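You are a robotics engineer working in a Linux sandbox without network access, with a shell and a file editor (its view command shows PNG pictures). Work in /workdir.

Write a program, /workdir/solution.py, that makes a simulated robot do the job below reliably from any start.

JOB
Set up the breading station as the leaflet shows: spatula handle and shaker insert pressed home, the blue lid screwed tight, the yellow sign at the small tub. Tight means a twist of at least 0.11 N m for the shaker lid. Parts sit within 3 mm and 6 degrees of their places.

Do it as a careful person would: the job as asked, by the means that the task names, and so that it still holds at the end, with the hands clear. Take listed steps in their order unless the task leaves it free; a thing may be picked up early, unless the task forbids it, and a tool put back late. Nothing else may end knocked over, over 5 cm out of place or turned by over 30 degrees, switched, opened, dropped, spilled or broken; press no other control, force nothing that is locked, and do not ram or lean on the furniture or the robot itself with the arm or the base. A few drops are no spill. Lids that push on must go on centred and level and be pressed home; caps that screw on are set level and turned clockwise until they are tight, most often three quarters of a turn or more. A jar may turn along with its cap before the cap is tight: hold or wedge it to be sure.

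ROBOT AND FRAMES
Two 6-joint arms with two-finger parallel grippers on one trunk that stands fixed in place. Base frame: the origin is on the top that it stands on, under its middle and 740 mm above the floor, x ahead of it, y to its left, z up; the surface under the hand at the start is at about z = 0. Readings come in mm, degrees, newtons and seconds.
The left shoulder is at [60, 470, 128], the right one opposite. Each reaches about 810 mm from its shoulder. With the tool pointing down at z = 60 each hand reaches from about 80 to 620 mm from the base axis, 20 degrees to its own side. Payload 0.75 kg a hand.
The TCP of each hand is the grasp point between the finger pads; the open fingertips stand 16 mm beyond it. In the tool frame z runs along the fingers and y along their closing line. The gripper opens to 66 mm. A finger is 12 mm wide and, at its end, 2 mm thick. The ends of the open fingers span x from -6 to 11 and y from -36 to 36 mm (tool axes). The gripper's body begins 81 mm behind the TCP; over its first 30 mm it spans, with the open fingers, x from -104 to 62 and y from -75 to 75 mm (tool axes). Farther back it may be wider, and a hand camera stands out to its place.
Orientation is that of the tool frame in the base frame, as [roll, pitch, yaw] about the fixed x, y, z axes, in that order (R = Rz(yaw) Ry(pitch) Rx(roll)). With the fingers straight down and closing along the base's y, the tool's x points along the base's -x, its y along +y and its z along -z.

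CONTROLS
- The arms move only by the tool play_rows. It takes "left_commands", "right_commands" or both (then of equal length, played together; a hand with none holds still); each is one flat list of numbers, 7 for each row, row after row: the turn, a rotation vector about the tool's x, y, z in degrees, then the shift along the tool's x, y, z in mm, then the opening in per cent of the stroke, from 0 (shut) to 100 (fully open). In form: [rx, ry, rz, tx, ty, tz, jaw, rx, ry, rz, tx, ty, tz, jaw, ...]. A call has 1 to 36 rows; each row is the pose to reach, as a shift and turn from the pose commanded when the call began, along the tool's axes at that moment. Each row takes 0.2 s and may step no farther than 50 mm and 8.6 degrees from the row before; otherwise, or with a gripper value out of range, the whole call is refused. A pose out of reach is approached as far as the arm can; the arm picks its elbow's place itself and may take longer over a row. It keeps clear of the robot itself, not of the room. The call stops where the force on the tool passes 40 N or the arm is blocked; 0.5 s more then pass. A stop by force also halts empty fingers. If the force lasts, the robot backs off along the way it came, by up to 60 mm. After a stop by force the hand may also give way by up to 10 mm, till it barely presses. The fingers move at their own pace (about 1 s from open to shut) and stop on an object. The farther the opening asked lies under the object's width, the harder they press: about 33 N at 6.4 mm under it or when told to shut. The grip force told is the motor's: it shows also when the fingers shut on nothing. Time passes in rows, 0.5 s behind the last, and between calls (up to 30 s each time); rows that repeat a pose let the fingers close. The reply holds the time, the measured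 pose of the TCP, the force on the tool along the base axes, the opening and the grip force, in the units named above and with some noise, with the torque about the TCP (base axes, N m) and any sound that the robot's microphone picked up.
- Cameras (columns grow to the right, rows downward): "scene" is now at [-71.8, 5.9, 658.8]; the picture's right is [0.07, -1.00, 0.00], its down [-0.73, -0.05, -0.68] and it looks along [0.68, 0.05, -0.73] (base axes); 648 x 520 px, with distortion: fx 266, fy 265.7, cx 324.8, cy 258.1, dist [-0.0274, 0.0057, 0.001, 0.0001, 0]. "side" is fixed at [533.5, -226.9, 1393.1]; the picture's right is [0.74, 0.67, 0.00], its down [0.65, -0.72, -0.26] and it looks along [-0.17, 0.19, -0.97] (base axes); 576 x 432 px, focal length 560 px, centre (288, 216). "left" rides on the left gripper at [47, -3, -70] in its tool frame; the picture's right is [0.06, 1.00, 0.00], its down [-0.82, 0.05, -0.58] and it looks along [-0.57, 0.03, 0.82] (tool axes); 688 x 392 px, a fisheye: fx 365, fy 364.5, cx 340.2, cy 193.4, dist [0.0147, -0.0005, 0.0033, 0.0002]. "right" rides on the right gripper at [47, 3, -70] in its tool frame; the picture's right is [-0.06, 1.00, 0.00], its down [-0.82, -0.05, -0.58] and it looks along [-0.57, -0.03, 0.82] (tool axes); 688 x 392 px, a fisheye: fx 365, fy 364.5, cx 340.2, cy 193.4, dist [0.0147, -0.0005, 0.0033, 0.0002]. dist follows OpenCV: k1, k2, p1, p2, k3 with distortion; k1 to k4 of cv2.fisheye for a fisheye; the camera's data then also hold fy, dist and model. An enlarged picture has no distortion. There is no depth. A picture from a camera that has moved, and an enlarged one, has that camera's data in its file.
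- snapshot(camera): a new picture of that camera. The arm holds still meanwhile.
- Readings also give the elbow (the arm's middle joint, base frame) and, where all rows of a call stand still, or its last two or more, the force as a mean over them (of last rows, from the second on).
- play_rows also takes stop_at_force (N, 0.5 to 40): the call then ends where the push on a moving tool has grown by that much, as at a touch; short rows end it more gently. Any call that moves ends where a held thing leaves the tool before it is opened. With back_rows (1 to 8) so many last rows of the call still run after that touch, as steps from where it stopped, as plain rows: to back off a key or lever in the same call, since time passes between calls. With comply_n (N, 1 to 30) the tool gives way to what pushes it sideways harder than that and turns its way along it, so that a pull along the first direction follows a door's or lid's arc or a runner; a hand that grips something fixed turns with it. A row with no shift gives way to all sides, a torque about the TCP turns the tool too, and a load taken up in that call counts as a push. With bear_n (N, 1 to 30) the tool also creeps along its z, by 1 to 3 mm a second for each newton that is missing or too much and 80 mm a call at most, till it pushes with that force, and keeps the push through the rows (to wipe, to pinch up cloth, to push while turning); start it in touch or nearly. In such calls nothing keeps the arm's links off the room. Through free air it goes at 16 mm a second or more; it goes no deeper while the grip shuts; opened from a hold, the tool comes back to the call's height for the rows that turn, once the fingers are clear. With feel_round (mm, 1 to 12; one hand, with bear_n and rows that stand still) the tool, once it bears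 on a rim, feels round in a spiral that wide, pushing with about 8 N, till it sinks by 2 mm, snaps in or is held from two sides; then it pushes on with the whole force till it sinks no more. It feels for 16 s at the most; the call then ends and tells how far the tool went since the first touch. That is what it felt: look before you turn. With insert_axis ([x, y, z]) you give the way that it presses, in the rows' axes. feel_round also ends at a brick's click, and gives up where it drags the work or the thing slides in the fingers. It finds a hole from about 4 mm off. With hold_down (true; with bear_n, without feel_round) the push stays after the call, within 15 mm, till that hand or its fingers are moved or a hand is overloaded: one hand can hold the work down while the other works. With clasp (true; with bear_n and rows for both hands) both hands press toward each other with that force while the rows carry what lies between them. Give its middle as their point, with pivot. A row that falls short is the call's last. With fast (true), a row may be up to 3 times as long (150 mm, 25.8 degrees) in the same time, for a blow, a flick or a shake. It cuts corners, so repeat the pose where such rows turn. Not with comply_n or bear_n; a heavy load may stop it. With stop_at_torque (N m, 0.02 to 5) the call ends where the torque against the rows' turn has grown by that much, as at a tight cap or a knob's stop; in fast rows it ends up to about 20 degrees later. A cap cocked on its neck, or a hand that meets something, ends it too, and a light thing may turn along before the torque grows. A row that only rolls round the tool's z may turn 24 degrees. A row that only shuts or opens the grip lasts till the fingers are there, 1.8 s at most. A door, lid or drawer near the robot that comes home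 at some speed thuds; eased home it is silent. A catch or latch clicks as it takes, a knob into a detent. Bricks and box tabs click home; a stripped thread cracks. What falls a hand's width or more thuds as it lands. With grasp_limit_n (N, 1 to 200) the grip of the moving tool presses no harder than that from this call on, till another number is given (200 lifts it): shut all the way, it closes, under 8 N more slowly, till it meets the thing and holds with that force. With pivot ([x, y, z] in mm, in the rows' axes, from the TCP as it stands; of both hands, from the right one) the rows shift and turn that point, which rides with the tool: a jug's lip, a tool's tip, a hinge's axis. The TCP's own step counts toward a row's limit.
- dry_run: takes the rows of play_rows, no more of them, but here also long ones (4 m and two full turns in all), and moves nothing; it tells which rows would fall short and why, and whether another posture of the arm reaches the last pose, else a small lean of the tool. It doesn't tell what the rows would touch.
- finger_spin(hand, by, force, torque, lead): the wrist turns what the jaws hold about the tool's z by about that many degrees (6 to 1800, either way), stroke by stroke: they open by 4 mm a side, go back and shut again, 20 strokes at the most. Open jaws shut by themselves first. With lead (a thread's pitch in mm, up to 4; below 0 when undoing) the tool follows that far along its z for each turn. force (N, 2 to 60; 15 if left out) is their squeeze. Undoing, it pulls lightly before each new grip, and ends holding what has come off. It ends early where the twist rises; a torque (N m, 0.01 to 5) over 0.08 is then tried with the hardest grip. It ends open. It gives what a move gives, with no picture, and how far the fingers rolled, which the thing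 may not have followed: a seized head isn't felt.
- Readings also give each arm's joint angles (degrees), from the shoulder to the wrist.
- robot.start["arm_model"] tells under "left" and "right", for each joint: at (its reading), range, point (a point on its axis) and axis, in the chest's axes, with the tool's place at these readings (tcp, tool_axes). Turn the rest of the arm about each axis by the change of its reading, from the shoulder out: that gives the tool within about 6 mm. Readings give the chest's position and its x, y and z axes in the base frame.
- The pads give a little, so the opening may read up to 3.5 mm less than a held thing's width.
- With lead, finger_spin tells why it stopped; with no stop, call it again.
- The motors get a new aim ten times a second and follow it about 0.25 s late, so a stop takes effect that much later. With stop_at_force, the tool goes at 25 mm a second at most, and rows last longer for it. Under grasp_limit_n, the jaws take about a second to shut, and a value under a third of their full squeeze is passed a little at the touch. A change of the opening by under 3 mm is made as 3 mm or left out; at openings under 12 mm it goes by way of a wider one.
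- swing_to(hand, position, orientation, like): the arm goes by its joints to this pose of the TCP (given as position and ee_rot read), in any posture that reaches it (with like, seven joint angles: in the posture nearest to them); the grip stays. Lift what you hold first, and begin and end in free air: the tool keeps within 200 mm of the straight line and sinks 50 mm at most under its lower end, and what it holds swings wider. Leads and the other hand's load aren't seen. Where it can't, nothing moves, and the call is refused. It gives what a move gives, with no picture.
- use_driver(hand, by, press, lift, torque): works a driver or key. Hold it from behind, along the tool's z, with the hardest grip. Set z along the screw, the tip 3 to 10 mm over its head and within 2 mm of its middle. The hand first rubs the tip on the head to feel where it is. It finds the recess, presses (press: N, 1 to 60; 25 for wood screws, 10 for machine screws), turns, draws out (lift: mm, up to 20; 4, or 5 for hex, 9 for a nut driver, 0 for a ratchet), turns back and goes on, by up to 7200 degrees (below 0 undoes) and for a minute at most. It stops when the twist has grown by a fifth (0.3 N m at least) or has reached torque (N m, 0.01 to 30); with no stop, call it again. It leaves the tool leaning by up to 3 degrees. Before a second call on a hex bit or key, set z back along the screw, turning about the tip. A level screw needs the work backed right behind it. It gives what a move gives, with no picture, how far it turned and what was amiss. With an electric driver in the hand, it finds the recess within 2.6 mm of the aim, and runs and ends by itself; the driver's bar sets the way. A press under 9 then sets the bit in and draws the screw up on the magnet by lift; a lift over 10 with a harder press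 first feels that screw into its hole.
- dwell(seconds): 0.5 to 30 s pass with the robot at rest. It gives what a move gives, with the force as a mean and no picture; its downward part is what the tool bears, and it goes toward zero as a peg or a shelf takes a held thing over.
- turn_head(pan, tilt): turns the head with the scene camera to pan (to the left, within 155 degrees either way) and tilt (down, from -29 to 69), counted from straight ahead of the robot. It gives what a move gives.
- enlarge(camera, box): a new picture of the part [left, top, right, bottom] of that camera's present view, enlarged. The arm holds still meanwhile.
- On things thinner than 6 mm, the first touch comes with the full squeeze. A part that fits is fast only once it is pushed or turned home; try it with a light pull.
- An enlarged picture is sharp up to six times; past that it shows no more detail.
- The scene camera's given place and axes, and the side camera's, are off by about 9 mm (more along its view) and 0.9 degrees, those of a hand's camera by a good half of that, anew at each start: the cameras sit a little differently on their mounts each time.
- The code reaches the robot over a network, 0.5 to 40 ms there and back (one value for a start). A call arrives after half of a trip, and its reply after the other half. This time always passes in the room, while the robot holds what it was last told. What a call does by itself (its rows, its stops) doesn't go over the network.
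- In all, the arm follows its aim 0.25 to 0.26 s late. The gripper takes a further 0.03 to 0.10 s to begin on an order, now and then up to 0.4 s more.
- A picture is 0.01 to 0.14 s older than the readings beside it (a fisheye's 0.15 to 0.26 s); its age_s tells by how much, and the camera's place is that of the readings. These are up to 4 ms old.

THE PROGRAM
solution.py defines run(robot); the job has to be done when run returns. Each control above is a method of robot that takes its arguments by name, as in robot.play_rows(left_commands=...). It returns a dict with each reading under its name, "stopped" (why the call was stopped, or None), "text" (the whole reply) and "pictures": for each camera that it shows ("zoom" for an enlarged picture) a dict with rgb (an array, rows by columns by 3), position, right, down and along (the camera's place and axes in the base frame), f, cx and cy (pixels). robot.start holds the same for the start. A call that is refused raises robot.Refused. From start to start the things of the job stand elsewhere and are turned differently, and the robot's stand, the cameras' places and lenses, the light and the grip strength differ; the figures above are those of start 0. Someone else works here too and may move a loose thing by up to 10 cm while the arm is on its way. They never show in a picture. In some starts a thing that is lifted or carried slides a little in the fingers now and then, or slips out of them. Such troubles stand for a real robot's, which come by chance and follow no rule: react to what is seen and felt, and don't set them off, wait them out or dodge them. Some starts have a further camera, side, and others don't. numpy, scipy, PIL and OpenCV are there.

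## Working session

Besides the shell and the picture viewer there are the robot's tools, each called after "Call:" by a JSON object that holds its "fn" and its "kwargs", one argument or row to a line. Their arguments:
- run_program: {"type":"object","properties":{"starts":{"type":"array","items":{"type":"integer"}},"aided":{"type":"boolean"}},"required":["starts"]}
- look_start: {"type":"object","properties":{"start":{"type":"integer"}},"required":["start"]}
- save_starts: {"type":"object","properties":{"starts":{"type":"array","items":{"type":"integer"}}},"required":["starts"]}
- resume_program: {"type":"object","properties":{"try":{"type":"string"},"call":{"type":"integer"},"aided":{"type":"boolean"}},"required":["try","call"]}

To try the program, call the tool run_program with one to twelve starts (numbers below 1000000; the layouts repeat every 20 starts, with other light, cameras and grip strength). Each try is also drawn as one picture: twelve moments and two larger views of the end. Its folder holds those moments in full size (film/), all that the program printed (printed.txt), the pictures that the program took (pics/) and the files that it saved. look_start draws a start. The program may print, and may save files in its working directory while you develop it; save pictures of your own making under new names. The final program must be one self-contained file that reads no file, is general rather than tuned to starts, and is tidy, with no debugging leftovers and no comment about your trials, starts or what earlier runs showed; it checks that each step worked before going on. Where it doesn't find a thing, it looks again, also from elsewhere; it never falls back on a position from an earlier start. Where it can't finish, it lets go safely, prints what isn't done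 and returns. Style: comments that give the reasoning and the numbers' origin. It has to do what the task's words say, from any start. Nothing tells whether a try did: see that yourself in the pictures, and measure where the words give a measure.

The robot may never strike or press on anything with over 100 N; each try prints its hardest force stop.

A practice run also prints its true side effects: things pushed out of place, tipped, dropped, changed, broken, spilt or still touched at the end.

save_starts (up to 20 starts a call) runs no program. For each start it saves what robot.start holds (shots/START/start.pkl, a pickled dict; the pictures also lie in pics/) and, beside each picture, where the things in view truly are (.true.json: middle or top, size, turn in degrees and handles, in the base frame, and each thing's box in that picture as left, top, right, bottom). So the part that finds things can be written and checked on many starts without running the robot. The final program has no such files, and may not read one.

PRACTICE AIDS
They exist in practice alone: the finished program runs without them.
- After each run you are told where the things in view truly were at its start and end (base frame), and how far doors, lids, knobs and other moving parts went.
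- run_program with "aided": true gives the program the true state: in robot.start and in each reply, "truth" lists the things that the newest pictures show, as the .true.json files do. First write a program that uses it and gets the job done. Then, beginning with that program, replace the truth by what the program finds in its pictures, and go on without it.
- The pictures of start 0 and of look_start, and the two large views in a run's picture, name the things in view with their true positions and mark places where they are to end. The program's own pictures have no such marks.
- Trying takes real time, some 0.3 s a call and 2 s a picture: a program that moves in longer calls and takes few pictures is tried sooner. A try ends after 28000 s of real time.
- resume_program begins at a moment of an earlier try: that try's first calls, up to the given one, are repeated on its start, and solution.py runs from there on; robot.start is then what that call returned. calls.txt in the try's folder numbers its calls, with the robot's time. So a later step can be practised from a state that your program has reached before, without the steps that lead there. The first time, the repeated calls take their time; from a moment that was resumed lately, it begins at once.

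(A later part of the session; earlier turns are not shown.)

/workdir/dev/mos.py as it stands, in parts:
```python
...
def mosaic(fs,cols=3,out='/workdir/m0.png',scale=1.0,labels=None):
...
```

```bash
cd /workdir; cat dev/models_p.py dev/dim.json; cat dev/bundle.py
```

```text
DIM=dict(bt=10,
 sp_x=-85.,sp_y=83.,sp_w=58.,sp_d=20.,sp_z=54., sh_x=74.,sh_y=83.,sh_w=60.,sh_z=38.,
 sm_x=-82.5,sm_y=-18.5,sm_w=107.,fr_z=18., lg_x=74.,lg_y=-18.5,lg_w=132.,
 s1_x=-82.5,s2_x=74.,s_y=-103.5,s_w=59.,s_d=14.,s_z=25., wall=4.,swall=4.,fwall=4.,ch=2.,
 tr_w=240.,tr_d=330.,tr_z=12.,tr_c=12.,
 hs_x=62.,hs_y=-21.,hs_w=58.,hs_d=20.,hs_z=39., ha_x=70.,ha_y=102.,ha_w=24.,ha_d=16.,ha_z=44.,
 ss_x=75.5,ss_y1=-100.,ss_y2=-20.,ss_w=60.,ss_d=15.,ss_z=16.,
 h_d=10.,h_sw=14.6,h_sd=6.6,h_z=55.,h_w=48.,h_h=75.,
 j_w=50.,j_z=60.,j_w2=38.,j_z2=72.,j_r1=20.,j_z3=81.,j_c=1.5,j_r2=16.5,j_r3=14.5,j_h=91.,
 i_r=19.5,i_h=11.,i_hr=3.,i_hp=10.,l_r=24.5,l_h=25.,
 f_w=112.,f_z=8.,f_i=102.,f_r1=5.,f_r2=11.,f_z1=38.,f_z2=41.,f_z3=55.,f_r3=8.5,
 t1_b=97.,t1_w=105.,t1_c=12.,t1_f=85.,t2_b=122.,t2_w=130.,t2_c=12.,t2_f=110.,t_wall=2.5,t_fz=2.5,t_bz=2.,t_fc=8.)
def shapes(D):
    g=type('D',(),D)
    def holder(s,x,y,w,d,z0,z,wall,foot=(.15,0),side=(.15,0),throat=SHARP,top=SHARP):
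        i=2*wall; c=g.ch
        s.skin([rect(w,d,z0,x,y),rect(w,d,z,x,y),rect(w-i+2*c,d-i+2*c,z,x,y),rect(w-i,d-i,z-c,x,y),rect(w-i,d-i,z0,x,y)],
               [foot,top,(throat[0],throat[1]*.2),throat,UNSEEN],[side,UNSEEN,UNSEEN,UNSEEN])
    S={}
    s=S['board']=Shape().skin([rect(310,230,0),rect(310,230,g.bt)])
    holder(s,g.sp_x,g.sp_y,g.sp_w,g.sp_d,g.bt,g.sp_z,g.wall)
    holder(s,g.sh_x,g.sh_y,g.sh_w,g.sh_w,g.bt,g.sh_z,g.wall)
    holder(s,g.sm_x,g.sm_y,g.sm_w,g.sm_w,g.bt,g.fr_z,g.fwall)
    holder(s,g.lg_x,g.lg_y,g.lg_w,g.lg_w,g.bt,g.fr_z,g.fwall)
    for x in (g.s1_x,g.s2_x): holder(s,x,g.s_y,g.s_w,g.s_d,g.bt,g.s_z,g.swall)
    def tray(): return Shape().skin([rect(g.tr_w-4,g.tr_d-4,g.tr_z-4,corner=g.tr_c),rect(g.tr_w,g.tr_d,g.tr_z,corner=g.tr_c),rect(g.tr_w-4,g.tr_d-4,g.tr_z+2,corner=g.tr_c)],[(0,0),(.5,.5),(0,0)],solid=False)
    s=S['utensil tray']=tray()
    holder(s,g.hs_x,g.hs_y,g.hs_w,g.hs_d,4,g.hs_z,g.wall,OUTLINE,OUTLINE,UNSEEN,FAINT)
    holder(s,g.ha_x,g.ha_y,g.ha_w,g.ha_d,4,g.ha_z,g.wall,OUTLINE,OUTLINE,UNSEEN,FAINT)
    s=S['tub tray']=tray()
    for y in (g.ss_y1,g.ss_y2): holder(s,g.ss_x,y,g.ss_w,g.ss_d,4,g.ss_z,g.wall,OUTLINE,OUTLINE,UNSEEN,FAINT)
    s=S['head']=Shape().skin([rect(g.h_w,g.h_d,0),rect(g.h_w,g.h_d,g.h_z)],[OUTLINE,UNSEEN],[FAINT])
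    q=np.array([[g.h_w/2,g.h_d/2],[g.h_sw/2,g.h_d/2],[g.h_sw/2,6]]); q=np.r_[q,q[::-1]*[-1,1]]; q=np.r_[q,-q]
    s.skin([np.c_[q,np.full(12,z)] for z in (g.h_z,g.h_h)],[UNSEEN,FAINT],[OUTLINE])
    r=rect(g.h_sw,g.h_sd,g.h_h); s.lines(r,np.roll(r,-1,0),Z,Z,SHARP)
    S['handle']=Shape().skin([rect(14,6,0),rect(14,6,170)],[OUTLINE,FAINT],[OUTLINE])
    s=S['shaker']=Shape().skin([rect(g.j_w,g.j_w,0,corner=2),rect(g.j_w,g.j_w,g.j_z,corner=2),rect(g.j_w2,g.j_w2,g.j_z2,corner=2)],[OUTLINE,OUTLINE,OUTLINE],[OUTLINE,OUTLINE])
    s.skin([circle(*p) for p in [(g.j_r1,g.j_z2),(g.j_r1,g.j_z3-g.j_c),(g.j_r1-g.j_c,g.j_z3),(g.j_r2,g.j_z3),(g.j_r2,g.j_h-g.j_c),(g.j_r2-g.j_c,g.j_h),(g.j_r3,g.j_h)]],[OUTLINE,(1,.3),(1,.3),(.5,.2),(1,.3),(1,.3),SHARP],[OUTLINE,OUTLINE,UNSEEN,OUTLINE,OUTLINE,UNSEEN])
    S['insert']=Shape().skin([circle(g.i_r,0),circle(g.i_r,g.i_h-g.i_c),circle(g.i_r-g.i_c,g.i_h)],[OUTLINE,(1,.2),(1,.5)],[OUTLINE,UNSEEN])
    r=circle(g.i_hr,g.i_h,sides=12); S['insert'].lines(r,np.roll(r,-1,0),Z,Z,SHARP)
    S['lid']=Shape().skin([circle(g.l_r,0),circle(g.l_r,g.l_h-g.l_c),circle(g.l_r-g.l_c,g.l_h)],[OUTLINE,(1,.2),(1,.3)],[OUTLINE,UNSEEN])
    s=S['sifter']=Shape().skin([rect(g.f_w,g.f_w,0),rect(g.f_w,g.f_w,g.f_z)],[(.5,0),SHARP],[OUTLINE])
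    r=rect(g.f_i,g.f_i,g.f_z); s.lines(r,np.roll(r,-1,0),Z,Z,(.5,.5))
    s.skin([circle(*p,sides=24) for p in [(g.f_r1,g.f_z),(g.f_r1,g.f_z1),(g.f_r3,g.f_z1),(g.f_r2,g.f_z2),(g.f_r2,g.f_z3),(g.f_r3,58)]],[UNSEEN,UNSEEN,OUTLINE,OUTLINE,OUTLINE,OUTLINE],[OUTLINE,UNSEEN,OUTLINE,OUTLINE,OUTLINE])
    for n,b,w,c,f,h in [('small tub',g.t1_b,g.t1_w,g.t1_c,g.t1_f,44),('large tub',g.t2_b,g.t2_w,g.t2_c,g.t2_f,50)]:
        i=w-2*g.t_wall
        S[n]=Shape().skin([rect(b,b,g.t_bz,corner=c),rect(w,w,h,corner=c),rect(i,i,h,corner=c-g.t_wall),rect(f,f,g.t_fz,corner=g.t_fc)],[OUTLINE,FAINT,OUTLINE,(.5,.5)],[OUTLINE,UNSEEN,UNSEEN],solid=False)
    for n in ('yellow sign','orange sign'): S[n]=Shape().skin([rect(50,5,0),rect(50,5,42)],[OUTLINE,FAINT],[OUTLINE])
    return S
TRUE={'breading board':'board','small breading tub':'small tub','mayo sign':'yellow sign','large breading tub':'large tub','crumbs sign':'orange sign','crumb sifter':'sifter','spatula head':'head','herb shaker':'shaker','spatula handle':'handle','shaker insert':'insert','shaker lid':'lid','utensil tray':'utensil tray','tub tray':'tub tray'}
DIM.update(g_xl=-3.5,g_xh=4.5,g_t=2.,g_y0=0.,g_xl2=-15.5,g_xh2=17.5,g_yi2=1.3,g_yo2=17.)
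def fingers(D,width):
    g=type('D',(),D); s=Shape()
    tab=[(-66,-23,27,2,22),(-50,-21,29,2,22),(-41,-19,21,1.7,21),(-28,g.g_xl2,g.g_xh2,g.g_yi2,g.g_yo2),(16,g.g_xl,g.g_xh,g.g_y0,g.g_t)]
    for sg in (1,-1):
        s.skin([rect(xh-xl,yo-yi,z,(xh+xl)/2,sg*(width/2+(yi+yo)/2)) for z,xl,xh,yi,yo in tab],[UNSEEN]*4+[OUTLINE],[UNSEEN]*3+[OUTLINE])
    return s
DIM.update(j_z2=66.5,j_z=56.,t1_b=94.,t2_b=119.,t1_f=82.,t2_f=107.,f_z=7.,f_r1=4.5,f_r2=10.,f_r3=8.)
import os
if os.path.exists('/workdir/dev/dim.json'): DIM.update(json.load(open('/workdir/dev/dim.json')))
{"bt": 11.900498042142374, "sp_x": -85.24937553724894, "sp_y": 83.98242955217071, "sp_w": 57.9793579702914, "sp_d": 20.861688172294002, "sp_z": 53.863566903341, "sh_x": 74.30554226683525, "sh_y": 83.84521577884871, "sh_w": 59.86257161984359, "sh_z": 35.5504420905943, "sm_x": -82.12103264962883, "sm_y": -18.343321370180966, "sm_w": 107.21372279602546, "fr_z": 19.328319330754102, "lg_x": 74.26545739486897, "lg_y": -18.430563540673745, "lg_w": 132.19510058252985, "s1_x": -82.08115746541307, "s2_x": 74.20679947315533, "s_y": -101.72418025428986, "s_w": 58.820597237462984, "s_d": 13.618462364887842, "s_z": 23.784403027569237, "wall": 4.497125875981722, "swall": 3.905733989306459, "fwall": 4.439619107719342, "ch": 2.2038934933084118, "tr_w": 240.9756521961926, "tr_d": 330.9733962774977, "tr_z": 12.679880298827669, "tr_c": 12.232160986477142, "hs_x": 62.12105471520101, "hs_y": -21.15352267343372, "hs_w": 58.140310401380496, "hs_d": 19.01122012372686, "hs_z": 39.99321218168357, "ha_x": 70.30551930826235, "ha_y": 100.04873380251374, "ha_w": 23.94023481018658, "ha_d": 15.939195605053188, "ha_z": 43.49795433406171, "ss_x": 75.04016966979027, "ss_y1": -100.20801643484387, "ss_y2": -19.993889757037362, "ss_w": 60.235399918306506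, "ss_d": 14.644698148991152, "ss_z": 13.908038629679906, "h_d": 10.8909913262164, "h_sw": 14.857465057466843, "h_sd": 6.419065475191455, "h_z": 55.0, "h_w": 47.60511448760663, "h_h": 75.0, "j_w": 49.549222599126445, "j_z": 63.06163333365469, "j_w2": 39.97428521234955, "j_z2": 71.80325700778332, "j_r1": 19.720037471166762, "j_z3": 82.57147722722641, "j_c": 1.060347430461785, "j_r2": 16.006141545850728, "j_r3": 12.892471402029603, "j_h": 90.52756321280981, "i_r": 19.47596117592804, "i_h": 10.416498016006946, "i_hr": 2.6943052416806204, "i_hp": 10.0, "l_r": 24.608115432332294, "l_h": 24.006710140626083, "f_w": 112.68766010240925, "f_z": 8.595659605137948, "f_i": 103.99536324676825, "f_r1": 5.12426213418487, "f_r2": 11.191945042218837, "f_z1": 38.300247555888184, "f_z2": 41.3995278770528, "f_z3": 53.81196539572926, "f_r3": 7.922012484365345, "t1_b": 95.87019217790893, "t1_w": 104.95366627855626, "t1_c": 11.638901532221654, "t1_f": 81.27453447320885, "t2_b": 121.08353578287945, "t2_w": 130.14113987982464, "t2_c": 12.153546422216126, "t2_f": 104.26022446432648, "t_wall": 2.712877316806422, "t_fz": 2.5231977686307028, "t_bz": 6.01925112154566, "t_fc": 9.429621564505496, "g_xl": -1.0451208008981687, "g_xh": 9.3992677461545, "g_t": -0.4283068282030791, "g_y0": -0.1257307021993714, "g_xl2": -14.624844919992455, "g_xh2": 18.324406156583844, "g_yi2": 3.0938979415861985, "g_yo2": 18.56273361104518, "i_c": 0.7937676912720595, "l_c": 0.07747193612829471}import pickle,sys,time,json
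import scipy.sparse as sp, scipy.sparse.linalg as sl
for f in ['src/a_geom.py','src/b_shapes.py','src/d_vision.py','dev/models_p.py']: exec(open('/workdir/'+f).read())
np.set_printoptions(suppress=True,linewidth=170,precision=2)
def read_pose(r,h): return pose(r[h+'_position'],Rotation.from_euler('xyz',r[h+'_ee_rot'],degrees=True).as_matrix())
MOUNT={'left':pose([47.3,-2.7,-70.3],Rotation.from_matrix([[.059,-.817,-.574],[.998,.048,.034],[0,-.575,.818]]).as_matrix()),
       'right':pose([47.3,2.7,-70.3],Rotation.from_matrix([[-.061,-.817,-.574],[.998,-.05,-.034],[0,-.575,.818]]).as_matrix())}
def carry(d):
    C=np.eye(6); C[:3,3:]=-np.radians(np.cross(np.eye(3),d)); return C
def rot6(R): C=np.zeros((6,6)); C[:3,:3]=C[3:,3:]=R[:3,:3]; return C
def views_of(run):
    L=pickle.load(open(f'/workdir/runs/{run}/log.pkl','rb')); out=[]; tr={}
    for i,(n,kw,r) in enumerate(L):
        if 'left_position' in r: last=r
        for t in r.get('truth',[]):
            if t['name'] in TRUE: tr[TRUE[t['name']]]=flat_pose(*t['centre'][:2],t['foot_top_z'][0],t['yaw'])
        if n in('snapshot','enlarge') and kw['camera']!='side':
            out.append(dict(run=run,i=i,cam=kw['camera'],zoom=n=='enlarge',data=list(r['pictures'].values())[0],read={k:v for k,v in last.items() if k not in('pictures','text','truth')}))
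    return out,tr
def draw(data,ms):
    im=np.ascontiguousarray((255*(data['rgb']/255.)**0.7).astype(np.uint8)); im=cv2.resize(im,None,fx=2,fy=2,interpolation=cv2.INTER_CUBIC)
    for m,place in ms:
        px,n,_=m.outline.lay(place)
        for p,o,w in zip(px,m.offsets,m.weight):
            cv2.circle(im,tuple(np.rint((p*2+.5)*4).astype(int)),5,(0,255,0) if abs(o)<1 and w>0 else (255,0,255),-1,cv2.LINE_AA,2)
    return im
def screens_for(v,C,bodies,S,D,skip):
    f=[apply(inverse(C)@T,S[n].faces) for n,T in bodies.items() if n!=skip]
    if v['cam']!='scene' and skip!='fingers': f.append(apply(inverse(v.get('mount',MOUNT[v['cam']])),fingers(D,v['read'][v['cam']+'_grip_width']-2).faces))
    return np.concatenate(f)
def locate(v,C,P,bodies,S,D,bs=(.5,.5,.5,.2,.2,.4),order=None,verbose=False):
    pic=Picture(v['data']); ms=[]
    cnt={n:Outline(pic,S[n],inverse(C)@T,screens_for(v,C,bodies,S,D,n),count=2000).trust.sum() for n,T in bodies.items()}
    for n in order or sorted(bodies,key=lambda n:-cnt[n]*(0.3 if 'tub' in n or 'tray' in n else 1)):
        if cnt[n]<25: continue
        T=bodies[n]; place=inverse(C)@T
        H=-rot6(C.T)@carry(T[:3,3]-C[:3,3])
        s=np.array(bs)*([1,1,1,6,6,3] if n in('head','handle') or 'sign' in n else 1)
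        Rb=rot6(C.T)@np.diag(s**2)@rot6(C)
        m=match(pic,S[n],place,H@P@H.T+Rb,screens_for(v,C,bodies,S,D,n))
        if m is None: continue
        if verbose: print('   ',n,round(m.quality,2),round(m.surprise,1),m.count)
        if m.quality<0.45: continue
        ms.append((n,m,moved(place,m.step)))
        A=np.linalg.inv(np.eye(6)+m.information@(H@P@H.T+Rb))
        C=moved(C,P@H.T@A@m.evidence); P=P-P@H.T@A@m.information@H@P
    return C,P,ms
```

```bash
cd /workdir; rm -f dev/v_*.pkl; cat dev/collect4.py; cat dev/t8.py; cat dev/err3.py; cat dev/mos.py; python3 -c "
import json
d=json.load(open('shots/0/pics/000_scene.true.json')); print(json.dumps(d)[:6000])"
```

```text
import pickle, time, os
class Log:
    def __init__(s, robot): s.r=robot; s.start=robot.start; s.Refused=robot.Refused; s.log=[('start',{},robot.start)]
    def __getattr__(s, name):
        f=getattr(s.r,name)
        def g(**k):
            r=f(**k); s.log.append((name,k,r)); return r
        return g
    def save(s): pickle.dump(s.log,open('log.pkl','wb'))
def read_pose(r,h): return pose(r[h+'_position'],Rotation.from_euler('xyz',r[h+'_ee_rot'],degrees=True).as_matrix())
def run(robot0):
    robot=Log(robot0); n=int(os.getcwd().split('start')[-1])
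    K={h:Kinematics(robot.start['arm_model'][h],np.array([0,0,127.8])) for h in ['left','right']}
    cmd={h:pose(np.array(robot.start[h+'_position'])+[0,0,25],tool_down((0,0,0))[:3,:3]) for h in K}
    def rows_of(h,Ts):
        rows=[]
        for T in Ts: D=inverse(cmd[h])@T; rows+=list(turn_of(D))+list(D[:3,3])+[100]
        return [float(v) for v in rows]
    def go(hold=3,n=1,**tg):
        qs={h:(K[h].joints(cmd[h]),K[h].joints(T)) for h,T in tg.items()}
        while True:
            paths={h:[K[h].tool(a+(b-a)*t) for t in np.linspace(0,1,n+1)] for h,(a,b) in qs.items()}
            ds=np.array([difference(p[i],p[i+1]) for p in paths.values() for i in range(n)])
            if np.linalg.norm(ds[:,:3],axis=1).max()<48 and np.linalg.norm(ds[:,3:],axis=1).max()<8.4: break
            n+=1
        kw={h+'_commands':rows_of(h,p[1:]+p[-1:]*hold) for h,p in paths.items()}
        for h,p in paths.items(): cmd[h]=p[-1]
        r=robot.play_rows(**kw); r['cmd']=dict(cmd)
        for kk in r:
            if 'reach' in kk: print('SHORT',kk,r[kk])
        return r
    park={'left':tool_down((150,620,280),40),'right':tool_down((150,-620,280),-40)}
    for h in K: robot.swing_to(hand=h,position=list(cmd[h][:3,3]),orientation=[180,0,180])
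    go(**park)
    robot.turn_head(pan=5,tilt=58)
    r=robot.snapshot(camera='scene'); d=r['pictures']['scene']
    C=pose(d['position'],np.c_[d['right'],d['down'],d['along']])
    def zoom(P):
        p=apply(inverse(C),P); u=p[:,:2]/p[:,2:]*d['f']+[d['cx'],d['cy']]
        robot.enlarge(camera='scene',box=[float(v) for v in np.r_[np.maximum(u.min(0),0),np.minimum(u.max(0),[648,520])]])
    for t in r['truth']:
        if t['name'] in('breading board','utensil tray','tub tray'):
            zoom(apply(flat_pose(*t['centre'][:2],0,t['yaw']),[[x*t['size'][0]*.55,y*t['size'][1]*.55,z] for x in(-1,1) for y in (-1,1) for z in (0,60)]))
    zoom(np.array([[x,y,z] for x in(180,640) for y in (-220,330) for z in (0,60)]))
    if n%20<4:
        go(left=tool_down((330,330,260),-40),right=tool_down((290,-230,280),30))
        go(left=tool_down((420,190,180),-90,50),right=tool_down((420,-60,190),48,25))
        base={h:K[h].joints(cmd[h]) for h in K}; step=np.array([.1,.13,.13,.06,.06,.12])
        for k in list(range(1,19))+list(range(17,-19,-1))+[-12,-6,0,6,12,18,12,6,0,-6,-12,-18,18,-18,18,-18]:
            go(hold=0 if n%2 else 2,**{h:K[h].tool(base[h]+k*step*[1,1,-1,1,1,1]) for h in K})
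        for rows in (3,8,3,8):
            for k in (30,-30): go(hold=1,n=rows,**{h:K[h].tool(base[h]+k*step*[1,.5,-1,1,1,1]) for h in K})
            robot.dwell(seconds=2)
    if n%20==4:
        def dry(**tg):
            r=robot.dry_run(**{h+'_commands':rows_of(h,Ts) for h,Ts in tg.items()}); return r['text']
        go(left=tool_down((330,330,260),-40),right=tool_down((290,-230,280),30))
        for z,yaw,lean in [(100,-90,0),(100,0,0),(250,-90,0),(250,0,0),(150,-90,50)]:
            print(z,yaw,lean,dry(left=[tool_down((x,0,z),yaw,lean) for x in range(300,60,-20)])[:600])
        for lean in (35,45,55):
            print('pair',lean,dry(left=[tool_down((330,y,220),-90,lean) for y in (150,100,70,50,40,30,20,15,10)],right=[tool_down((330,-y,220),90,lean) for y in (150,100,70,50,40,30,20,15,10)])[:700])
        go(left=tool_down((330,150,230),-90,50),right=tool_down((330,-150,230),90,50))
        for y in (80,50,35,25):
            r=go(left=tool_down((330,y,230),-90,50),right=tool_down((330,-y,230),90,50)); print(y,r['left_position'],r['right_position'],r['stopped'])
        robot.snapshot(camera='left'); robot.snapshot(camera='scene'); zoom(np.array([[330,y,z] for y in (-200,200) for z in (150,400)]))
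    robot.save()
exec(open('/workdir/dev/bundle.py').read())
import glob
def gravity(k,q):
    T,p,a=k.chain(q); ms=[((p[1]+p[2])/2,2),((p[2]+p[3])/2,4),(apply(T,[-8,0,-110]),6)]
    return np.array([[np.cross(c-p[j],-Z*1e-3)@a[j]*(j<n) for c,n in ms] for j in range(6)])
rows=[]
for run in ['005_start0','005_start9','005_start12','005_start17','006_start2','006_start13','008_start0','008_start1','008_start2','008_start3']:
    L=pickle.load(open(f'/workdir/runs/{run}/log.pkl','rb')); K={h:Kinematics(L[0][2]['arm_model'][h],np.array([0,0,127.8])) for h in('left','right')}
    cmd={}; pq={}
    for n,kw,r in L:
        if n=='swing_to': cmd[kw['hand']]=pose(kw['position'],Rotation.from_euler('xyz',kw['orientation'],degrees=True).as_matrix())
        if n=='play_rows':
            for h in K:
                if h+'_commands' in kw and h in cmd:
                    if any('reach' in k and h in k for k in r) or r['stopped']: del cmd[h]; continue
                    v=kw[h+'_commands'][-7:]; cmd[h]=cmd[h]@pose(v[3:6],v[:3]); c=K[h].joints(cmd[h]); q=K[h].joints(read_pose(r,h))
                    if c is None or q is None or q[2]<30 or q[4]<20: continue
                    J=K[h].jacobian(q); tau=J[:3].T@np.array(r[h+'_force'])*1e-3*180/np.pi+J[3:].T@np.array(r[h+'_wrist_torque'])
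                    rows.append((run,h,q-c,tau,gravity(K[h],q),q-pq.get(h,q),q)); pq[h]=q
pickle.dump(rows,open('/workdir/dev/lag.pkl','wb'))
for j in range(6):
    A=np.array([np.r_[r[3][j],r[4][j]] for r in rows]); y=np.array([r[2][j] for r in rows])
    x=np.linalg.solve(A.T@A+1e-3*np.eye(4),A.T@y); res=y-A@x
    print(j,x,'res',res.std().round(3),'of',y.std().round(3),[ (res[[r[0]==u and r[1]=='left' for r in rows]].mean().round(2)) for u in sorted({r[0] for r in rows})])
    big=[r for r in rows if abs(r[5][j])>.6]
    A2=np.array([np.r_[r[4][j]@[1,1,1],np.sign(r[5][j]),np.sign(r[5][j])*abs(r[4][j]@[1,1,1])] for r in big]); y2=np.array([r[2][j] for r in big]); x2=np.linalg.solve(A2.T@A2+1e-3*np.eye(3),A2.T@y2)
    print('    edge',x2,(y2-A2@x2).std().round(3),len(big))
exec(open('/workdir/dev/bundle.py').read())
E=pickle.load(open('/workdir/dev/err.pkl','rb'))
st=pickle.load(open('/workdir/shots/0/start.pkl','rb'))
K={h:Kinematics(st['arm_model'][h],np.array([0,0,127.8])) for h in ('left','right')}
def gravity(k,q):
    T,p,a=k.chain(q); ms=[(0.8,(p[1]+p[2])/2,2),(0.9,(p[2]+p[3])/2,4),(0.9,apply(T,[-8,0,-110]),6)]
    return np.array([sum(m*np.cross(c-p[j],-Z*9.81e-3)@a[j] for m,c,n in ms if j<n) for j in range(6)])
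def feats(e,which):
    k=K[e['cam']]; T=read_pose(e['read'],e['cam']); q=np.array(e['read'][e['cam']+'_joint angles'])[[0,1,3,4,5,6]]*k.sign; C=e['stated']
    Jc=carry(C[:3,3]-T[:3,3])@k.jacobian(q); g=gravity(k,q); F=[];s=[]
    if 'off' in which: F.append(Jc); s+=[1.5]*6
    if 'mount' in which: F.append(rot6(C)); s+=[4,4,4,.6,.6,.6]
    if 'base' in which: F.append(carry(C[:3,3]-k.shoulder)); s+=[2,2,2,.5,.5,.5]
    if 'sag' in which: F.append(Jc*g); s+=[.3,.3,.5,1,1,1]
    if 'gain' in which: F.append(Jc*(q-[0,10,95,0,75,0])); s+=[.01]*6
    if 'sin' in which: F+= [Jc*np.sin(np.radians(q)),Jc*np.cos(np.radians(q))]; s+=[.5]*12
    if 'len' in which:
        _,p,a=k.chain(q); F.append(np.r_[np.c_[unit(p[2]-p[1]),unit(p[3]-p[2])],np.zeros((3,2))]); s+=[2,2]
    return np.hstack(F),np.array(s),Jc,q,g
def fit(es,which,noise=.15):
    A=0;b=0;rows=[]
    for e in es:
        F,s,Jc,q,g=feats(e,which); y=difference(e['stated'],e['C'])
        R=2*np.linalg.inv(e['I']+1e-6*np.eye(6))+Jc@Jc.T*noise**2+np.diag([.3,.3,.3,.03,.03,.03])**2
        rows.append((F,y,np.linalg.inv(R),Jc,e))
    w=np.ones(len(rows))
    for it in range(6):
        A=np.diag(1/s**2)+sum(wi*F.T@W@F for wi,(F,y,W,_,_) in zip(w,rows)); x=np.linalg.solve(A,sum(wi*F.T@W@y for wi,(F,y,W,_,_) in zip(w,rows)))
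        chi=np.array([(y-F@x)@W@(y-F@x) for F,y,W,_,_ in rows]); w=1/(1+chi/15)
    return x,chi,rows
if __name__=='__main__':
  for which in (['off','mount'],['off','mount','sag'],['off','mount','base'],['off','mount','gain'],['off','mount','sin'],['off','mount','len'],['off','mount','sag','base'],['off','mount','sag','gain'],['off','mount','sag','sin'],['off','mount','sag','base','gain','len']):
    o=[]
    for run in sorted({e['run'] for e in E}):
        for h in ('left','right'):
            es=[e for e in E if e['run']==run and e['cam']==h and e['q']>.55 and (e['i']<150)]
            x,chi,rows=fit(es,which); o.append(np.median(chi))
    print(which,np.round(o,1),np.mean(o).round(2))
  for run in sorted({e['run'] for e in E}):
        for h in ('left','right'):
            es=[e for e in E if e['run']==run and e['cam']==h and e['q']>.55 and (e['i']<150)]
            x,chi,rows=fit(es,['off','mount','sag']); print(run,h[0],x[:6].round(1),x[6:12].round(1),x[12:].round(2))
import sys
from PIL import Image, ImageDraw
def mosaic(fs,cols=3,out='/workdir/m0.png',scale=1.0,labels=None):
    ims=[Image.open(f).convert('RGB') if isinstance(f,str) else Image.fromarray(f) for f in fs]
    W=int(max(i.width for i in ims)*scale);H=int(max(i.height for i in ims)*scale)
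    im=Image.new('RGB',(W*cols,H*((len(ims)+cols-1)//cols)))
    for k,i in enumerate(ims):
        i=i.resize((int(i.width*scale),int(i.height*scale)),Image.LANCZOS)
        ImageDraw.Draw(i).text((3,3),labels[k] if labels else (fs[k].split('/')[-1] if isinstance(fs[k],str) else str(k)),fill=(255,255,0))
        im.paste(i,(W*(k%cols),H*(k//cols)))
    im.save(out)
if __name__=='__main__': mosaic(sys.argv[3:],int(sys.argv[1]),scale=float(sys.argv[2]))
{"time_s": 0.0, "things": [{"name": "breading board", "centre": [373.0, 67.0, 27.0], "size": [310.0, 230.0, 54.0], "yaw": -90.0, "tilt": 0, "foot_top_z": [0.0, 54.0], "box": [256, 261, 373, 336]}, {"name": "small breading tub", "centre": [269.0, 415.0, 26.0], "size": [105.0, 105.0, 44.0], "yaw": -77.0, "tilt": 0, "foot_top_z": [4.0, 48.0], "box": [157, 297, 207, 341]}, {"name": "mayo sign", "centre": [287.0, 296.0, 25.0], "size": [50.0, 5.0, 42.0], "yaw": -77.0, "tilt": 0, "foot_top_z": [4.0, 46.0], "box": [218, 310, 241, 321]}, {"name": "large breading tub", "centre": [432.0, 443.0, 29.0], "size": [130.0, 130.0, 50.0], "yaw": -77.0, "tilt": 0, "foot_top_z": [4.0, 54.0], "box": [168, 249, 221, 294]}, {"name": "crumbs sign", "centre": [365.0, 314.0, 25.0], "size": [50.0, 5.0, 42.0], "yaw": -77.0, "tilt": 0, "foot_top_z": [4.0, 46.0], "box": [221, 286, 241, 297]}, {"name": "crumb sifter", "centre": [439.0, -214.0, 33.0], "size": [112.0, 112.0, 58.0], "yaw": -75.0, "tilt": 0, "foot_top_z": [4.0, 62.0], "box": [387, 265, 437, 301]}, {"name": "spatula head", "centre": [364.0, -344.0, 42.0], "size": [48.0, 12.0, 75.0], "yaw": -75.0, "tilt": 0, "foot_top_z": [4.0, 79.0], "box": [457, 287, 481, 302]}, {"name": "herb shaker", "centre": [317.0, -225.0, 50.0], "size": [50.0, 50.0, 91.0], "yaw": -75.0, "tilt": 0, "foot_top_z": [4.0, 95.0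], "box": [411, 295, 442, 328]}, {"name": "spatula handle", "centre": [484.0, -321.0, 89.0], "size": [14.0, 6.0, 170.0], "yaw": -75.0, "tilt": 2, "foot_top_z": [4.0, 174.0], "box": [444, 231, 465, 266]}, {"name": "shaker insert", "centre": [238.0, -251.0, 10.0], "size": [39.0, 39.0, 11.0], "yaw": -75.0, "tilt": 0, "foot_top_z": [4.0, 15.0], "box": [430, 338, 447, 354]}, {"name": "shaker lid", "centre": [269.0, -346.0, 17.0], "size": [49.0, 49.0, 25.0], "yaw": -75.0, "tilt": 0, "foot_top_z": [4.0, 29.0], "box": [462, 323, 486, 346]}, {"name": "utensil tray", "centre": [368.0, -279.0, 22.0], "size": [240.0, 330.0, 44.0], "yaw": -75.0, "tilt": 0, "foot_top_z": [0.0, 44.0], "box": [380, 256, 512, 369]}, {"name": "breading station leaflet", "centre": [623.0, 67.0, 133.0], "size": [420.0, 193.0, 265.0], "yaw": -90.0, "tilt": 0, "foot_top_z": [0.0, 265.0], "box": [252, 162, 393, 261]}, {"name": "tub tray", "centre": [367.0, 392.0, 7.0], "size": [240.0, 330.0, 14.0], "yaw": -77.0, "tilt": 0, "foot_top_z": [0.0, 14.0], "box": [151, 249, 250, 355]}]}
```

View /workdir/start0/pics/000_scene.png

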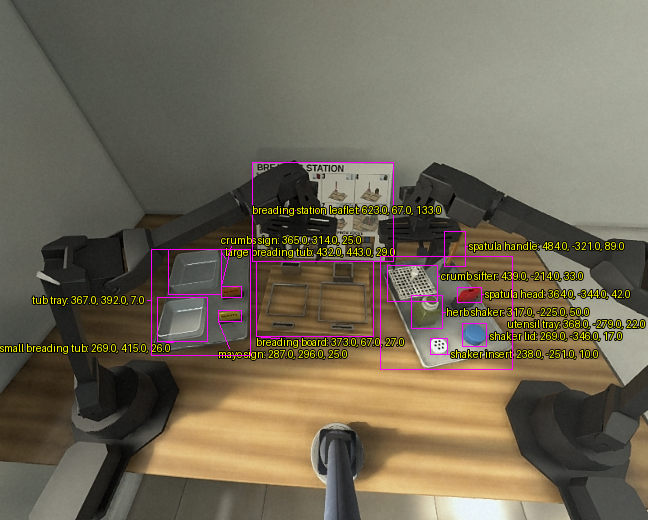

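```bash
cd /workdir; ls runs/008_start17/pics runs/008_start0/pics; python3 dev/mos.py 3 0.8 runs/008_start0/pics/00[1-4]*.png runs/008_start17/pics/00[1-5]*.png; cat > dev/lay.py <<'EOF'
import pickle,json,numpy as np
np.set_printoptions(suppress=True,linewidth=200,precision=0)
for s in range(20):
    d={t['name']:t for t in json.load(open(f'/workdir/shots/{s}/pics/000_scene.true.json'))['things']}
    o=[]
    for n in ['breading board','utensil tray','tub tray','breading station leaflet']:
        o.append(np.r_[d[n]['centre'][:2],d[n]['yaw']] if n in d else None)
    T=d['utensil tray'];a=np.radians(T['yaw']);R=np.array([[np.cos(a),np.sin(a)],[-np.sin(a),np.cos(a)]])
    print(s,*o,[ (R@(np.array(d[n]['centre'][:2])-T['centre'][:2])).round().astype(int).tolist()+[d[n]['yaw']-T['yaw']] for n in ['crumb sifter','herb shaker','shaker insert','shaker lid'] if n in d])
EOF
python3 dev/lay.py
```

```text
runs/008_start0/pics:
000_left.json
000_left.png
000_right.json
000_right.png
000_scene.json
000_scene.png
000_side.json
000_side.png
006_scene.json
006_scene.png
007_zoom.json
007_zoom.png
008_zoom.json
008_zoom.png
009_zoom.json
009_zoom.png

runs/008_start17/pics:
000_left.json
000_left.png
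000_right.json
000_right.png
000_scene.json
000_scene.png
000_side.json
000_side.png
006_scene.json
006_scene.png
007_zoom.json
007_zoom.png
008_zoom.json
008_zoom.png
009_zoom.json
009_zoom.png
0 [373.  67. -90.] [ 368. -279.  -75.] [367. 392. -77.] [623.  67. -90.] [[-44, 85, 0.0], [-65, -35, 0.0], [-61, -118, 0.0], [39, -113, 0.0]]
1 [373.  67. -90.] [ 343. -283.  -73.] [369. 384. -76.] [623.  67. -90.] [[-46, 85, 0.0], [-65, -35, 0.0], [-60, -118, 0.0], [40, -112, 0.0]]
2 [373.  67. -90.] [ 366. -257.  -81.] [368. 414. -79.] [623.  67. -90.] [[-45, 85, 0.0], [-64, -35, 0.0], [-59, -118, 0.0], [41, -112, 0.0]]
3 [323. 117. -90.] [ 315. -207.  -81.] [336. 482. -95.] [573. 117. -90.] [[-45, 85, 0.0], [-65, -35, 0.0], [-60, -118, 0.0], [40, -112, 0.0]]
4 [373.  67. -90.] [ 352. -267.  -87.] [394. 425. -91.] [623.  67. -90.] [[-45, 85, 0.0], [-65, -35, 0.0], [-59, -118, 0.0], [40, -111, 0.0]]
5 [373.  67. -90.] [ 362. -251.  -83.] [379. 416. -82.] [623.  67. -90.] [[-45, 85, 0.0], [-64, -35, 0.0], [-59, -119, 0.0], [42, -112, 0.0]]
6 [373.  67. -90.] [ 364. -270.  -84.] [357. 424. -80.] [623.  67. -90.] [[-44, 84, 0.0], [-65, -35, 0.0], [-60, -118, 0.0], [40, -113, 0.0]]
7 [373.  67. -90.] [ 364. -268.  -82.] [383. 429. -67.] [630.  76. -89.] [[-44, 86, 0.0], [-65, -34, 0.0], [-61, -117, 0.0], [40, -112, 0.0]]
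8 [373.  67. -90.] [ 348. -284.  -72.] [369. 401. -84.] [623.  67. -90.] [[-45, 85, 0.0], [-65, -35, 0.0], [-60, -118, 0.0], [39, -112, 0.0]]
9 [373. -33. -90.] [ 353. -345.  -83.] [341. 315. -75.] None [[-45, 85, 0.0], [-66, -35, 0.0], [-61, -118, 0.0], [40, -113, 0.0]]
10 [373. 117. -90.] [ 351. -233.  -85.] [377. 474. -80.] [623. 117. -90.] [[-45, 84, 0.0], [-64, -36, 0.0], [-60, -118, 0.0], [40, -112, 0.0]]
11 [373. -33. -90.] [ 348. -357.  -79.] [342. 297. -77.] [629. -28. -91.] [[-45, 85, 0.0], [-65, -35, 0.0], [-61, -119, 0.0], [39, -113, 0.0]]
12 [373. 117. -90.] [ 373. -231.  -71.] [347. 468. -78.] [623. 117. -90.] [[-46, 85, 0.0], [-65, -36, 0.0], [-60, -119, 0.0], [40, -112, 0.0]]
13 [373.  17. -90.] [ 372. -293.  -78.] [347. 344. -77.] [623.  17. -90.] [[-44, 85, 0.0], [-65, -35, 0.0], [-60, -118, 0.0], [41, -112, 0.0]]
14 [373.  67. -90.] [ 368. -262.  -75.] [350. 376. -80.] [631.  55. -89.] [[-44, 85, 0.0], [-66, -34, 0.0], [-61, -117, 0.0], [38, -112, 0.0]]
15 [373.  17. -90.] [ 363. -337.  -75.] [367. 369. -66.] [619.  48. -88.] [[-46, 85, 0.0], [-65, -35, 0.0], [-60, -119, 0.0], [40, -112, 0.0]]
16 [373.  67. -90.] [ 383. -291.  -67.] [359. 387. -82.] [625.  73. -89.] [[-46, 85, 0.0], [-65, -35, 0.0], [-60, -119, 0.0], [40, -113, 0.0]]
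17 [ 336.   67. -179.] [ 362. -237.  -76.] [378. 428. -87.] [623.  67. -90.] [[-45, 85, 0.0], [-65, -35, 0.0], [-61, -118, 0.0], [39, -113, 0.0]]
18 [373. 117. -90.] [ 365. -199.  -79.] [344. 462. -78.] [624. 105. -90.] [[-46, 84, 0.0], [-65, -35, 0.0], [-61, -119, 0.0], [39, -113, 0.0]]
19 [373. 117. -90.] [ 358. -215.  -81.] [359. 476. -82.] [623. 117. -90.] [[-44, 85, 0.0], [-65, -35, 0.0], [-61, -118, 0.0], [39, -112, 0.0]]Traceback (most recent call last):
  File "/workdir/dev/mos.py", line 12, in <module>
    if __name__=='__main__': mosaic(sys.argv[3:],int(sys.argv[1]),scale=float(sys.argv[2]))
                             ~~~~~~^^^^^^^^^^^^^^^^^^^^^^^^^^^^^^^^^^^^^^^^^^^^^^^^^^^^^^^^
  File "/workdir/dev/mos.py", line 4, in mosaic
    ims=[Image.open(f).convert('RGB') if isinstance(f,str) else Image.fromarray(f) for f in fs]
         ~~~~~~~~~~^^^
    fp = builtins.open(filename, "rb")
FileNotFoundError: [Errno 2] No such file or directory: 'runs/008_start0/pics/00[1-4]*.png'
```

View /workdir/m0.png

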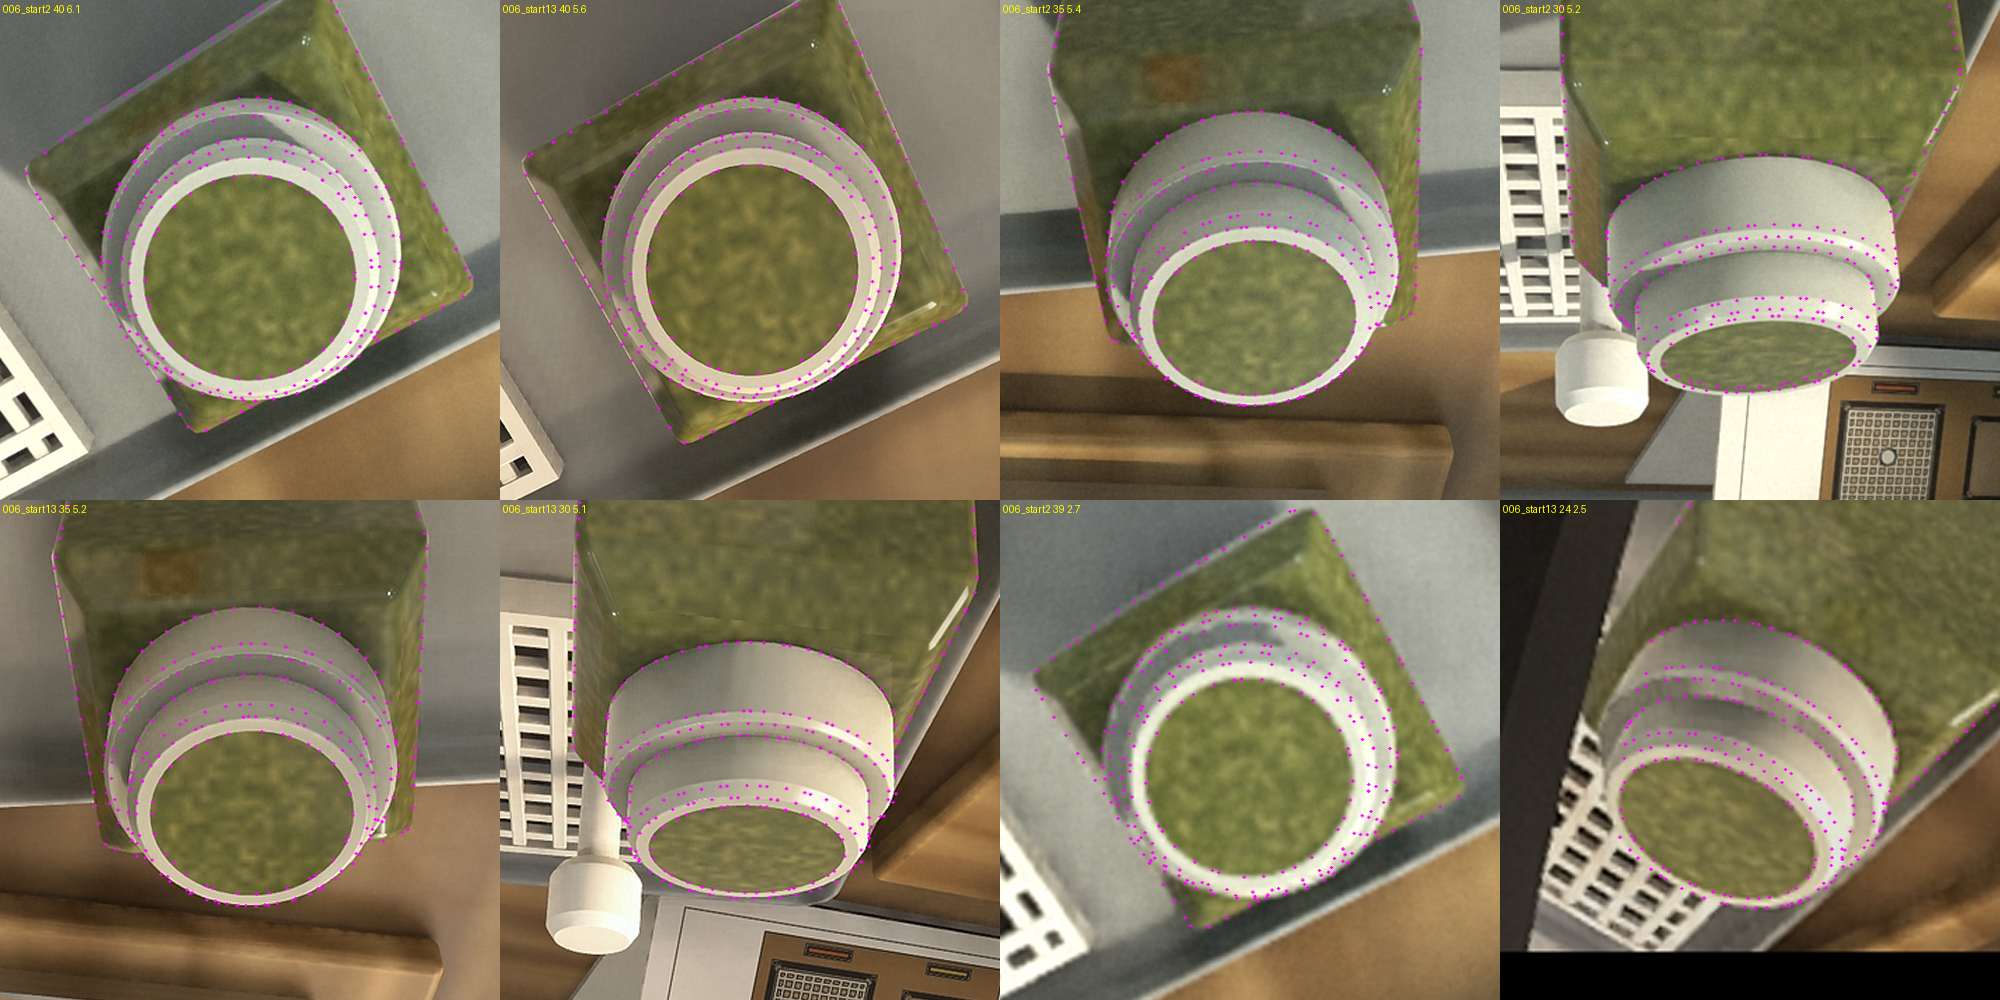

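```bash
cd /workdir; python3 - <<'EOF'
import pickle,sys
sys.path.insert(0,'dev')
from mos import mosaic
ims=[]
for s in (0,17):
    L=pickle.load(open(f'runs/008_start{s}/log.pkl','rb'))
    p=[list(r['pictures'].values())[0]['rgb'] for n,k,r in L if n in('snapshot','enlarge')]
    print([x.shape for x in p]); ims+=p[:4]
mosaic(ims,4,scale=0.75)
EOF
```

```text
[(520, 648, 3), (520, 648, 3), (520, 648, 3), (520, 648, 3)]
[(520, 648, 3), (520, 648, 3), (520, 648, 3), (520, 648, 3)]
```

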